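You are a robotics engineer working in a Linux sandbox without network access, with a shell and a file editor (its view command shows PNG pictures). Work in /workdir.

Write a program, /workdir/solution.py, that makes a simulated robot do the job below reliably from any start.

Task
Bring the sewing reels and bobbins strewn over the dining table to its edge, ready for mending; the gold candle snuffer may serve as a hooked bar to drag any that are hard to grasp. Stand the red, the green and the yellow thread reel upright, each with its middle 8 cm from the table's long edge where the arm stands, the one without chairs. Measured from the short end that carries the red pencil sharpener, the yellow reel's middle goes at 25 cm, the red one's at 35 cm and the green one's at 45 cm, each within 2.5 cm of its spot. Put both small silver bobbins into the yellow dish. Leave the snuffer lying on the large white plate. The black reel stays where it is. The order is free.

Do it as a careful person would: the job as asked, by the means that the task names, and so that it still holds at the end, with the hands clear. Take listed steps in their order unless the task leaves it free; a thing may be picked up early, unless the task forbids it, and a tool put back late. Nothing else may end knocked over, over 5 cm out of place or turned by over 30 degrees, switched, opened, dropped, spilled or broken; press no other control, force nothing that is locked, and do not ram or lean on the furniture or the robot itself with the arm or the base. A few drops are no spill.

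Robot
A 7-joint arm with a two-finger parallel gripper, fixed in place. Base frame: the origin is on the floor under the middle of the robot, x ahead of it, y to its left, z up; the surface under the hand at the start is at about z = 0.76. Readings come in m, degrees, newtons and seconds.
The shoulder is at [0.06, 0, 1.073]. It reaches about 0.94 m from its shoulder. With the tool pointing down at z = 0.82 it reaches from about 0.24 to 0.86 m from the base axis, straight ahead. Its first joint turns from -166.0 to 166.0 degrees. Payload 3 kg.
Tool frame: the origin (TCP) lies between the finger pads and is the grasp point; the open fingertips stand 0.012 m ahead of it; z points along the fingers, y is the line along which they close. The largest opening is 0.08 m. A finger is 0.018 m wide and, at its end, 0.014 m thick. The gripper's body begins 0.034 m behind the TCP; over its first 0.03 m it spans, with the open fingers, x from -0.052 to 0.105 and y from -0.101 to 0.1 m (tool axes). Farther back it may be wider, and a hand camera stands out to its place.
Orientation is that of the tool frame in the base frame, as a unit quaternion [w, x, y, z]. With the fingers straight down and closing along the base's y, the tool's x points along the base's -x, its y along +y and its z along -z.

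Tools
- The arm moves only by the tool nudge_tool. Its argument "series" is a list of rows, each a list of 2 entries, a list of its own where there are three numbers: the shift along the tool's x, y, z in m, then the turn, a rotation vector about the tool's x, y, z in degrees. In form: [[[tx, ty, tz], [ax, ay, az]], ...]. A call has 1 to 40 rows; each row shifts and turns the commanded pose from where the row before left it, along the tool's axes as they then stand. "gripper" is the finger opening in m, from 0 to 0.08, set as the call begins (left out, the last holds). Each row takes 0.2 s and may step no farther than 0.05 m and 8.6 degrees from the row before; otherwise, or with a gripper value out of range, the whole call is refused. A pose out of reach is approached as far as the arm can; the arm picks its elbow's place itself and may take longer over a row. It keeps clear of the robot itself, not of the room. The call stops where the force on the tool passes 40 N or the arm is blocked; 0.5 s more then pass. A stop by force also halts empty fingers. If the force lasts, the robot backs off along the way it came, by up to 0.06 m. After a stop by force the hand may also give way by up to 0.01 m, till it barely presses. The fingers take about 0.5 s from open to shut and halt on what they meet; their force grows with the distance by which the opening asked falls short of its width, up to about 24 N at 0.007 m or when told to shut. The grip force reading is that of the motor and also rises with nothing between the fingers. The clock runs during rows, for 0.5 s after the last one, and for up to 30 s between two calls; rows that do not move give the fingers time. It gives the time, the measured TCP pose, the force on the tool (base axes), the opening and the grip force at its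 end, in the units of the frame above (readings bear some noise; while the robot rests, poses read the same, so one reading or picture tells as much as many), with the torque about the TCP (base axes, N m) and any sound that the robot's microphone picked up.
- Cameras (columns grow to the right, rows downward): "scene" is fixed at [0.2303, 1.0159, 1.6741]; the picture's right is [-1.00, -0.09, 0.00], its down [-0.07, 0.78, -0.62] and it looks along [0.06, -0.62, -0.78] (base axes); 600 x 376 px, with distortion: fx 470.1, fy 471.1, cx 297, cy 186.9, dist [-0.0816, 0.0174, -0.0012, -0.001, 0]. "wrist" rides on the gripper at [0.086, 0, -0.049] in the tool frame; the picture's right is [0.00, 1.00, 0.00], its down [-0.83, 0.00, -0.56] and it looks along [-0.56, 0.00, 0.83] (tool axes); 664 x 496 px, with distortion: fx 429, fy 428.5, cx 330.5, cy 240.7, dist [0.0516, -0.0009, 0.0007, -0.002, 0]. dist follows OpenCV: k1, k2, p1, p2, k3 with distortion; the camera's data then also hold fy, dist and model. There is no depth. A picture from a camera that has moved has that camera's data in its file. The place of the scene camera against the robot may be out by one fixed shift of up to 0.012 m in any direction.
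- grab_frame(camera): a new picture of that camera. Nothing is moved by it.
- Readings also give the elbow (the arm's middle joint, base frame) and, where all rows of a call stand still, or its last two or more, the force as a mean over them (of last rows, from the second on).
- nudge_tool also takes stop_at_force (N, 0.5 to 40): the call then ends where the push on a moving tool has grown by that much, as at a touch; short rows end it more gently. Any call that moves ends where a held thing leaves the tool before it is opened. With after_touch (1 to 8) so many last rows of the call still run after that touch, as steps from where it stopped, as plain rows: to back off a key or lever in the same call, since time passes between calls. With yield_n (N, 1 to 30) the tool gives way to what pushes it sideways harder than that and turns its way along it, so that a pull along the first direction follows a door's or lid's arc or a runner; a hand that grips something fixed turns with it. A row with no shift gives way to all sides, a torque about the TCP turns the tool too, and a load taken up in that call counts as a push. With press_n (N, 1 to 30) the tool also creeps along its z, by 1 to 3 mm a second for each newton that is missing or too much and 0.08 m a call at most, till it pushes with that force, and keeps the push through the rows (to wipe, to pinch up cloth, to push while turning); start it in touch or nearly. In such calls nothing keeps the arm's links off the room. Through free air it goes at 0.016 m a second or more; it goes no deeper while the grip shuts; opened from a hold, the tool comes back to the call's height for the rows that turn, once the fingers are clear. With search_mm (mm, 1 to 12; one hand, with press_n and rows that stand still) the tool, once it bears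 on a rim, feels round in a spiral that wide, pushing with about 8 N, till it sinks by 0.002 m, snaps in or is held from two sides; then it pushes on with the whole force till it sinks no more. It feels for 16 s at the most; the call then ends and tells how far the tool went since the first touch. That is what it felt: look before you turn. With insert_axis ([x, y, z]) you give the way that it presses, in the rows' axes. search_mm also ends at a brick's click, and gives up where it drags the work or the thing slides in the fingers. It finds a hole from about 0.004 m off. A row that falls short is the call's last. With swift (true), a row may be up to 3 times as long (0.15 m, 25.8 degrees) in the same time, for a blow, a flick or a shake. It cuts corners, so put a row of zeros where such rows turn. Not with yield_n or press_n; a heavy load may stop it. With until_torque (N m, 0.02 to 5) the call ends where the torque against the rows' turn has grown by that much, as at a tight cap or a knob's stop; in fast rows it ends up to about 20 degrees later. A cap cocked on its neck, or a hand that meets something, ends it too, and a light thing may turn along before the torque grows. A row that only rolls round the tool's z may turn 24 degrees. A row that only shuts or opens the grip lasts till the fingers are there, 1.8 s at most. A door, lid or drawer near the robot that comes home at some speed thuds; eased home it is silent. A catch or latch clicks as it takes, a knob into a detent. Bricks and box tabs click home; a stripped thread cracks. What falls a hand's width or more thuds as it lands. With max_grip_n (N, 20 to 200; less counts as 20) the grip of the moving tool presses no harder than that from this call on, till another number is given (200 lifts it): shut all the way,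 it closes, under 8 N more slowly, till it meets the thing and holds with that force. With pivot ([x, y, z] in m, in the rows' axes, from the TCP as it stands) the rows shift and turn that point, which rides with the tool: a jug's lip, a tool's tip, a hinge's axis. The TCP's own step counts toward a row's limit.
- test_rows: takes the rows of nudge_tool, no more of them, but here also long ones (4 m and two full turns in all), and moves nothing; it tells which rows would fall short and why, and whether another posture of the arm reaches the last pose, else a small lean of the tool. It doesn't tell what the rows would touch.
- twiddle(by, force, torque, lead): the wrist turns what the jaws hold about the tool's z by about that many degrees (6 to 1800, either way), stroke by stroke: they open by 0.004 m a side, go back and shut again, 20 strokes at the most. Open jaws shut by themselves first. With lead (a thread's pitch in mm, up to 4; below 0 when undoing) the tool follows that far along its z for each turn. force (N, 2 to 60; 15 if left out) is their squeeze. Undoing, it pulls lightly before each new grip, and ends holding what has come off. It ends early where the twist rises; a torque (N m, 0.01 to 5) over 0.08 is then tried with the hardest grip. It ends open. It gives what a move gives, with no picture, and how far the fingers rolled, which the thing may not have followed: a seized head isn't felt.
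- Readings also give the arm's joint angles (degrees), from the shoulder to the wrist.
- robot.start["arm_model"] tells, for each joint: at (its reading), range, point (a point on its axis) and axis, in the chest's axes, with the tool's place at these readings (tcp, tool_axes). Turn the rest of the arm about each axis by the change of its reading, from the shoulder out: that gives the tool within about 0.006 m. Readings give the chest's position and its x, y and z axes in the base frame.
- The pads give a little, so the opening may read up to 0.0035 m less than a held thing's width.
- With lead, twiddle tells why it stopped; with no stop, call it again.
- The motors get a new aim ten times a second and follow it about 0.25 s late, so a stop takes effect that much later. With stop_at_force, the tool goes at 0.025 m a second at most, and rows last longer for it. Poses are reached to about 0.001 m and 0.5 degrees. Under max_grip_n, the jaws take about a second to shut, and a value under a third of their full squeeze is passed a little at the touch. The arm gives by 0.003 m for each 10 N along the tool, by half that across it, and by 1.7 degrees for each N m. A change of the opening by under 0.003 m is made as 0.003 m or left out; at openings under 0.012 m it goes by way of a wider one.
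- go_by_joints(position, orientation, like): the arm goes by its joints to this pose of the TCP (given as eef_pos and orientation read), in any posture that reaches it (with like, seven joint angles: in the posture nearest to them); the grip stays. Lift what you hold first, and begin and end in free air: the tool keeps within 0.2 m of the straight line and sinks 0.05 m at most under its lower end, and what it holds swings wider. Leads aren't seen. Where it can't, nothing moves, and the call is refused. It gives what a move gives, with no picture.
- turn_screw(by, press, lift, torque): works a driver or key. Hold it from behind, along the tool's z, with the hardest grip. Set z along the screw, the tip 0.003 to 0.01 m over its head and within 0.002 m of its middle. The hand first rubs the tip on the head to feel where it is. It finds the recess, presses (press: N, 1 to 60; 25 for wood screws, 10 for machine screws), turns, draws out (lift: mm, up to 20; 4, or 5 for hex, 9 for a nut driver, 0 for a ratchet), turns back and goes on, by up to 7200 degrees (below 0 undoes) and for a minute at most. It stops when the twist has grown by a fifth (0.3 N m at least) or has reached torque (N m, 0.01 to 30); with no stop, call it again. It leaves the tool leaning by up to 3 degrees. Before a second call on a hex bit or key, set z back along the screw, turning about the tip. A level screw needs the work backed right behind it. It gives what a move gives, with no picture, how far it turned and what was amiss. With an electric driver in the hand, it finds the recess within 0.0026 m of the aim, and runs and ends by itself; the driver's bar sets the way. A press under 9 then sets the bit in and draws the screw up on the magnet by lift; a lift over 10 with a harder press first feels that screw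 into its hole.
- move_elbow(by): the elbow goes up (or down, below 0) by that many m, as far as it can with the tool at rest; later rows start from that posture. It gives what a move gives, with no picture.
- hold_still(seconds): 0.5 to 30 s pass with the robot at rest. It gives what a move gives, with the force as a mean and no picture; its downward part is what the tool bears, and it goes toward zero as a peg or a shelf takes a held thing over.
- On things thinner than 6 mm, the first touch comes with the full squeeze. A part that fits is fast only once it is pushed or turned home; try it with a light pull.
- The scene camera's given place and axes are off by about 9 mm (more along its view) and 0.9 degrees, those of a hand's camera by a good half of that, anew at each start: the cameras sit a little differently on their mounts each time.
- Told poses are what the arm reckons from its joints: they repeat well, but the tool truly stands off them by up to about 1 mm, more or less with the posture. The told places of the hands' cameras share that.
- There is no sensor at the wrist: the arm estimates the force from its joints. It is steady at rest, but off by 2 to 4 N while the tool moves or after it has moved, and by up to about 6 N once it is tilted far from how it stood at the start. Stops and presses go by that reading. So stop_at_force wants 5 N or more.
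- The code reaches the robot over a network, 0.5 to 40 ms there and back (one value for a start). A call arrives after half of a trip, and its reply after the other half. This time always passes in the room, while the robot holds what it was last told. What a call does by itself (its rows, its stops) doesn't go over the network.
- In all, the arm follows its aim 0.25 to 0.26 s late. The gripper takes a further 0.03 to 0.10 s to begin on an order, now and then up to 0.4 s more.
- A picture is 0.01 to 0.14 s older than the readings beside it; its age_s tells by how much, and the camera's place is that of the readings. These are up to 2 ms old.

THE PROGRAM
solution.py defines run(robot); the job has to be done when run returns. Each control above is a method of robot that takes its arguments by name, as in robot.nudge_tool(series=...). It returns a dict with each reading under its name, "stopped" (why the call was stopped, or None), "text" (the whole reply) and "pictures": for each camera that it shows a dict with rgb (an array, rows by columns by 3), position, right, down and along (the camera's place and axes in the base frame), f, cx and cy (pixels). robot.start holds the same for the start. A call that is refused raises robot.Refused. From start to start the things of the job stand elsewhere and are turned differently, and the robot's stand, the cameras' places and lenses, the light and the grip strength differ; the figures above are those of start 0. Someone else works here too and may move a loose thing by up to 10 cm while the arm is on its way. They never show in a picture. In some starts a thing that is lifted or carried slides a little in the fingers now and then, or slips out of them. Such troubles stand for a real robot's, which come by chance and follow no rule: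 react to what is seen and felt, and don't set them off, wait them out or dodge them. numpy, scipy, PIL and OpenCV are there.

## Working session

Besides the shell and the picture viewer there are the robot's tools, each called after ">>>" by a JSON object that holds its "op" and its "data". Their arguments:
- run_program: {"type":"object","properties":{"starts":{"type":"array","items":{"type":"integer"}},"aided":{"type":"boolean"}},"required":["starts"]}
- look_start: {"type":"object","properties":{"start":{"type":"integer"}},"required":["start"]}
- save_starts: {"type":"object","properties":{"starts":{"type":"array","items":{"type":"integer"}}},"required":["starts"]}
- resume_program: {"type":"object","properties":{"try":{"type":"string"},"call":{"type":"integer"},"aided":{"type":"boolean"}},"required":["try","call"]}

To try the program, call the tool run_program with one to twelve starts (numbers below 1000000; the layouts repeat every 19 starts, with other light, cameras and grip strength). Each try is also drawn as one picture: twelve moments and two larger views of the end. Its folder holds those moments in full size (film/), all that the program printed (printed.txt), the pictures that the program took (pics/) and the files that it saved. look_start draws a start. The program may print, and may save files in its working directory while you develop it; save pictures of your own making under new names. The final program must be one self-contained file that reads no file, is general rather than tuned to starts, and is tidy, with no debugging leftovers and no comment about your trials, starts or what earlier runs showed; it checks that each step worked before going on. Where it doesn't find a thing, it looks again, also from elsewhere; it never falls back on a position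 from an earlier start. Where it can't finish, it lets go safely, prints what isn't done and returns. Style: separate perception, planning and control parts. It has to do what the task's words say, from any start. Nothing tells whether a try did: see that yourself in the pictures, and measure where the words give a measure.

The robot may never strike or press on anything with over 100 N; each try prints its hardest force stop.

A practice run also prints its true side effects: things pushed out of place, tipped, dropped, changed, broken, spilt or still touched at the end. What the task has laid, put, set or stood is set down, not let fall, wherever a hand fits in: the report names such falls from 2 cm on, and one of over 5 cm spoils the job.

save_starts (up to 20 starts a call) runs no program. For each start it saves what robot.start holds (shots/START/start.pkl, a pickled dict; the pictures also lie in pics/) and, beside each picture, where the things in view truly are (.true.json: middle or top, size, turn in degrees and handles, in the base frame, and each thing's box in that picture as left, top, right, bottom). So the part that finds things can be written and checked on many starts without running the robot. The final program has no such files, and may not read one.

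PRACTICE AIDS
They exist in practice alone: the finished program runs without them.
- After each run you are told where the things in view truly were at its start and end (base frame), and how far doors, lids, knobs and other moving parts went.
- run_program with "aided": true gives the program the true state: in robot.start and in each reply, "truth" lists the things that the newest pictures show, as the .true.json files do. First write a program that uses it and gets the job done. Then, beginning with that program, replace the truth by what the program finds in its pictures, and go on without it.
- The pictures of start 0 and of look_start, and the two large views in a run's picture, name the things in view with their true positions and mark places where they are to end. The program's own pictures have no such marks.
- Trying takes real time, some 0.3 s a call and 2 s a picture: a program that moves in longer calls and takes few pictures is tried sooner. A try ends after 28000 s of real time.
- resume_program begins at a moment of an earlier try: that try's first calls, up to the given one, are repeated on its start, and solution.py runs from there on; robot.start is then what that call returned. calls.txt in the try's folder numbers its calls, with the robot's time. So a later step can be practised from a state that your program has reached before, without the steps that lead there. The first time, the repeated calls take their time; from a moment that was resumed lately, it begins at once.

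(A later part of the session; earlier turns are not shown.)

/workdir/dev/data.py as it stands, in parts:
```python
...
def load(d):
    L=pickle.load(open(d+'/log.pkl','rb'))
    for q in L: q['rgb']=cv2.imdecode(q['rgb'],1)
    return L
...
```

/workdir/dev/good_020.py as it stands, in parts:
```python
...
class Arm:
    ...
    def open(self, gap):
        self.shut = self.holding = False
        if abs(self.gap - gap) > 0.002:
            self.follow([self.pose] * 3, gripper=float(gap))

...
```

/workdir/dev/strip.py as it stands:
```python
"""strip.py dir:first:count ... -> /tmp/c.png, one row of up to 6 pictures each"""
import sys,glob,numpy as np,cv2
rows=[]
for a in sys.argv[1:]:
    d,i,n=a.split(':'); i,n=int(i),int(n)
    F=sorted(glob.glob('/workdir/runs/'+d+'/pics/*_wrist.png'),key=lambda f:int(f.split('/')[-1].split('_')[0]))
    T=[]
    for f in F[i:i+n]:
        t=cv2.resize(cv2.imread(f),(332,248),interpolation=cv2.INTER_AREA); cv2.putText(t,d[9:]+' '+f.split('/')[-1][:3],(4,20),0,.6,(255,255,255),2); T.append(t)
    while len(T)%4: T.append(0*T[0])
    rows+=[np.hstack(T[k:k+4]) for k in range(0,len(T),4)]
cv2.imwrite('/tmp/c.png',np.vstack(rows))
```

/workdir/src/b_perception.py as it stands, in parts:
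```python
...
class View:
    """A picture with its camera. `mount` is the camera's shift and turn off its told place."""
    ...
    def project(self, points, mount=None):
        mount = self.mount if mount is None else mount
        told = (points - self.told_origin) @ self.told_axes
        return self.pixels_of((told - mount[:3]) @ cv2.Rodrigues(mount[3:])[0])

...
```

View /tmp/c.png

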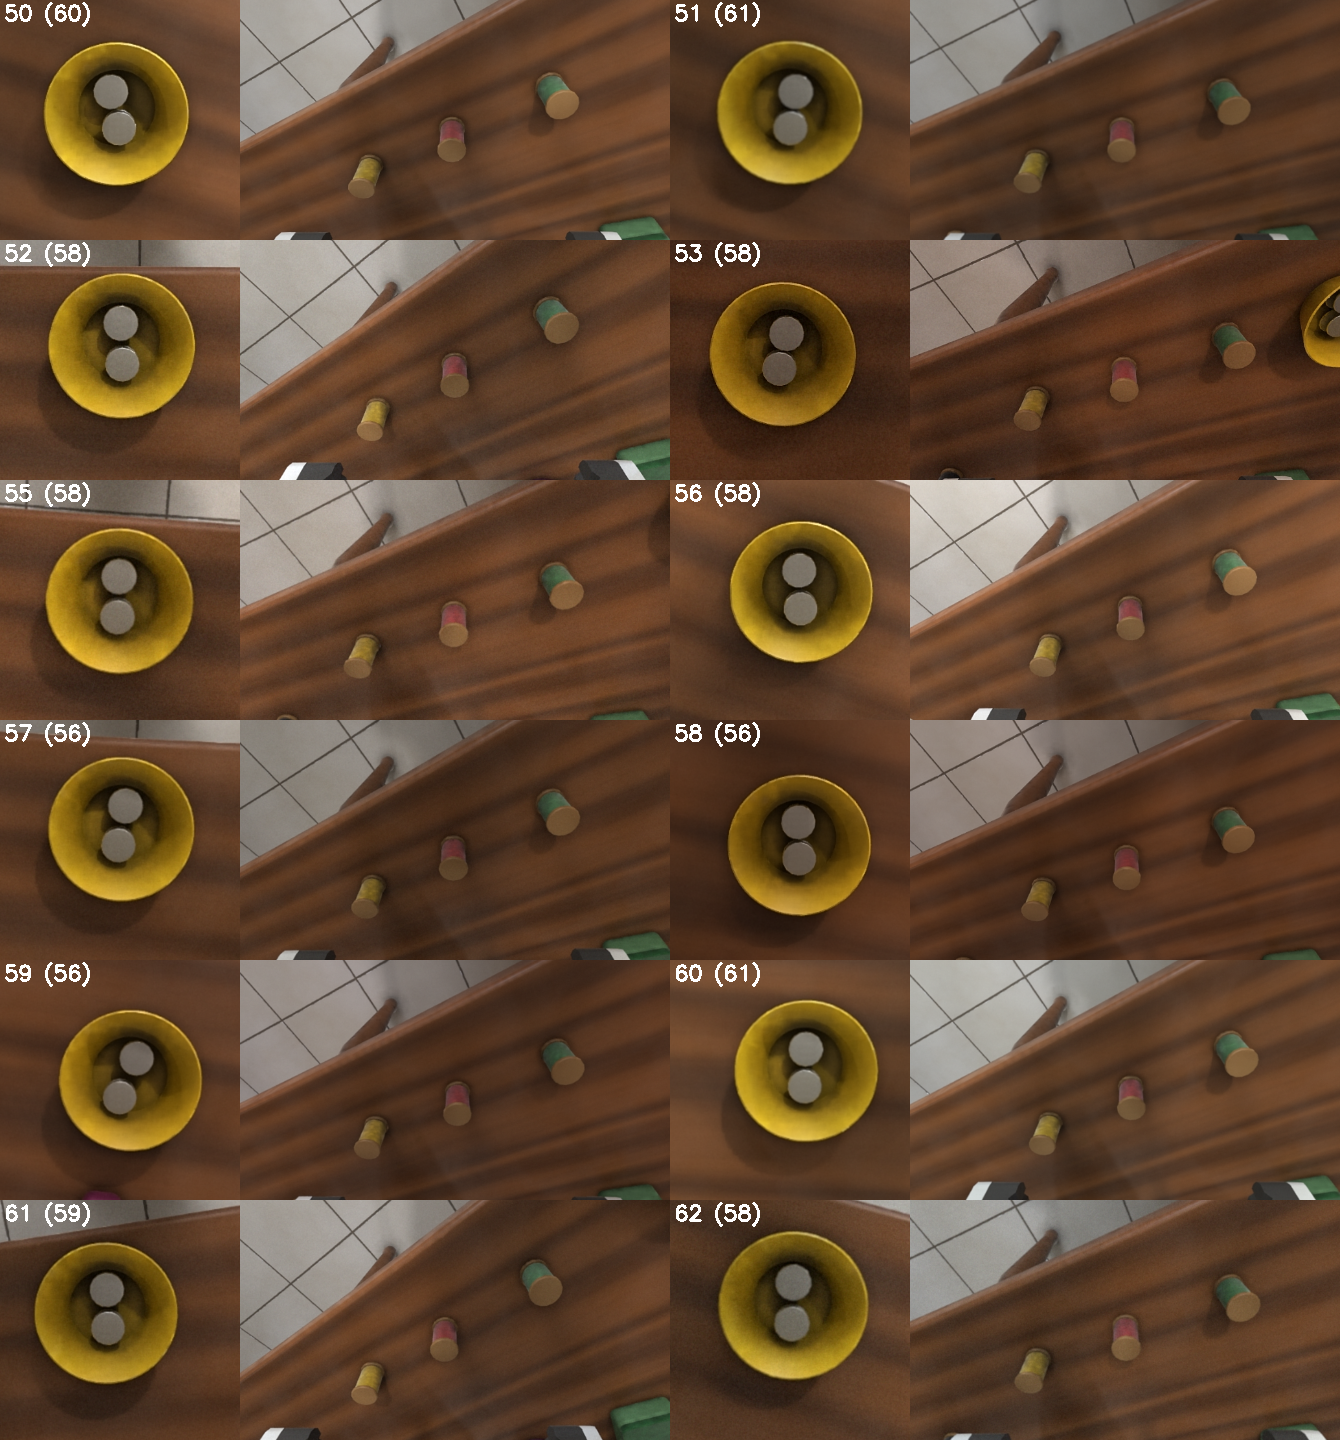

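```bash
cd /workdir; python3 dev/strip.py 026_start51:20:4 026_start60:15:4 026_start61:25:4; cmp solution.py dev/cand_026.py && grep -c "open(\|pickle\|truth" solution.py
```

```text
0
```

View /tmp/c.png

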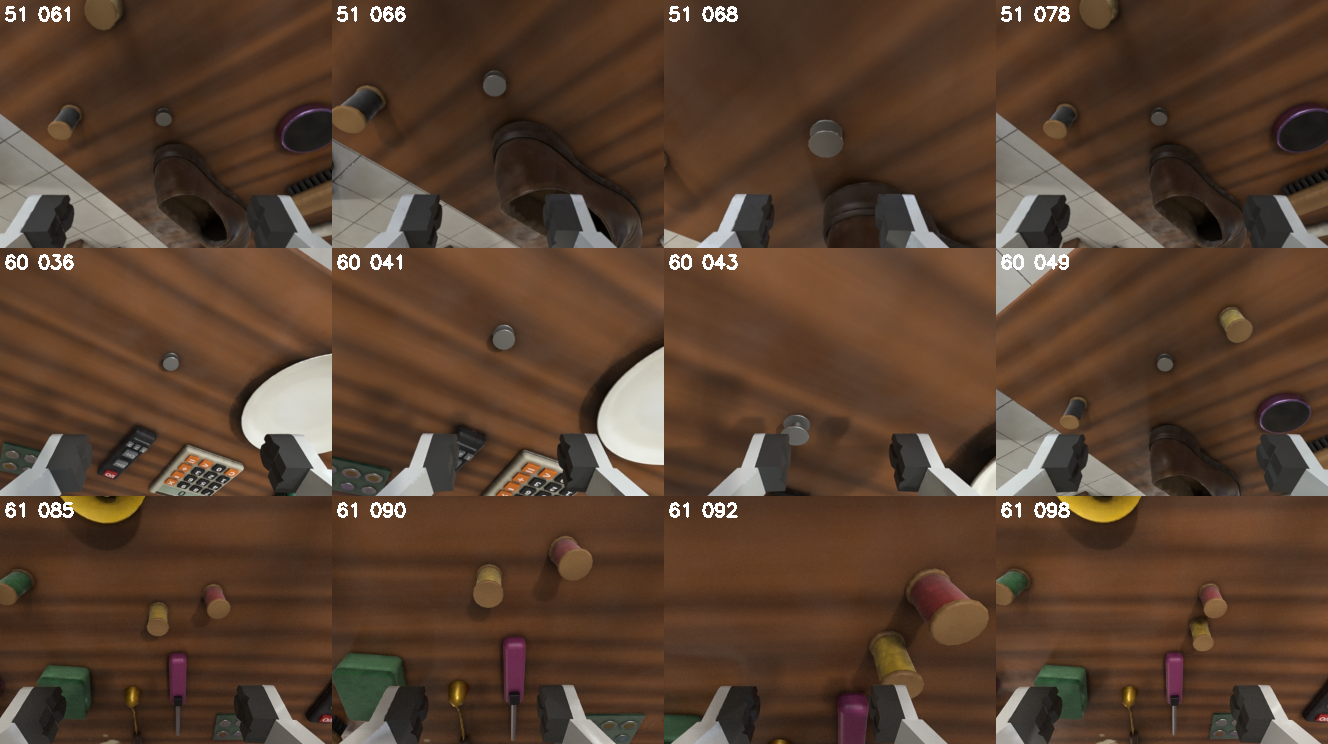

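```bash
cd /workdir && sed -n 66,92p runs/026_start51/calls.txt | tr '\n' ';'; python3 dev/strip.py 026_start51:23:4; python3 - <<'E'
import cv2,numpy as np,json,sys
sys.path.insert(0,'/workdir/dev'); from sol import *
T=[]
for n in ('061','078'):
    f='/workdir/runs/026_start51/pics/%s_wrist'%n; p=json.load(open(f+'.json')); im=cv2.imread(f+'.png'); p['rgb']=im[...,::-1]; V=View(p)
    g=np.dstack([*np.mgrid[.7:1.03:.001,-.05:.282:.001]]); g=np.dstack([g,np.full(g.shape[:2],.78)])[:330,:332]
    T.append(cv2.remap(im,V.project(g).astype(np.float32),None,cv2.INTER_LINEAR))
row=np.hstack([T[0],T[1],4*np.minimum(cv2.absdiff(*T),63),0*T[0]]); cv2.imwrite('/tmp/c.png',np.vstack([cv2.imread('/tmp/c.png'),row]))
E
```

```text
66 99.2 s go_by_joints;67 100.2 s nudge_tool;68 101.5 s nudge_tool;69 101.6 s grab_frame;70 103.0 s nudge_tool;71 103.0 s grab_frame;72 105.4 s nudge_tool;73 106.6 s nudge_tool;74 107.9 s nudge_tool;75 109.4 s nudge_tool;76 112.8 s nudge_tool;77 114.9 s nudge_tool;78 114.9 s grab_frame;79 115.9 s nudge_tool;80 117.2 s nudge_tool;81 118.4 s nudge_tool;82 119.5 s nudge_tool;83 120.7 s nudge_tool;84 122.2 s nudge_tool;85 123.8 s go_by_joints;86 123.8 s grab_frame;87 126.6 s go_by_joints;88 126.7 s grab_frame;89 128.1 s go_by_joints;90 129.1 s nudge_tool;91 130.4 s nudge_tool;92 130.5 s grab_frame;
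```

View /tmp/c.png

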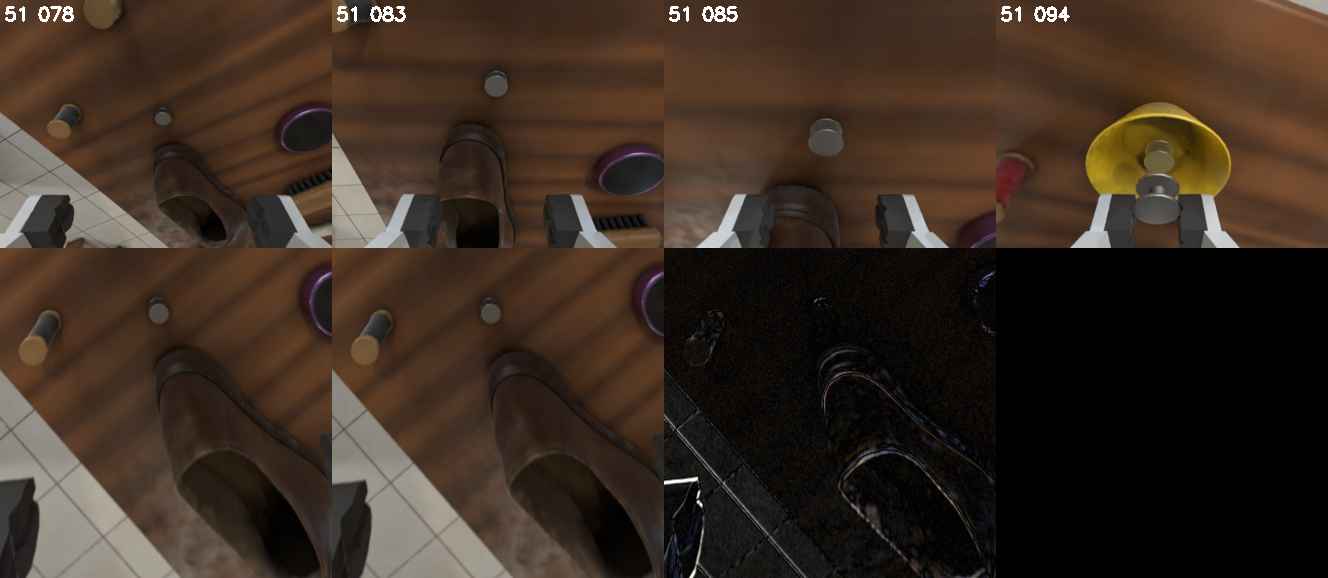

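```bash
cd /workdir && grep -n grab_frame runs/026_start51/calls.txt | sed -n 20,24p | tr '\n' ';'; echo; sed -n 52,66p runs/026_start51/calls.txt | tr '\n' ';'; echo; cmp solution.py runs/026_start51/solution.py && echo "final file = tested file"
```

```text
51:51 82.0 s grab_frame;55:55 86.0 s grab_frame;57:57 87.6 s grab_frame;65:65 97.4 s grab_frame;69:69 101.6 s grab_frame;
52 83.7 s go_by_joints;53 84.7 s nudge_tool;54 86.0 s nudge_tool;55 86.0 s grab_frame;56 87.6 s nudge_tool;57 87.6 s grab_frame;58 89.8 s nudge_tool;59 91.0 s nudge_tool;60 92.3 s nudge_tool;61 93.6 s nudge_tool;62 94.6 s nudge_tool;63 96.0 s nudge_tool;64 97.4 s go_by_joints;65 97.4 s grab_frame;66 99.2 s go_by_joints;
final file = tested file
```

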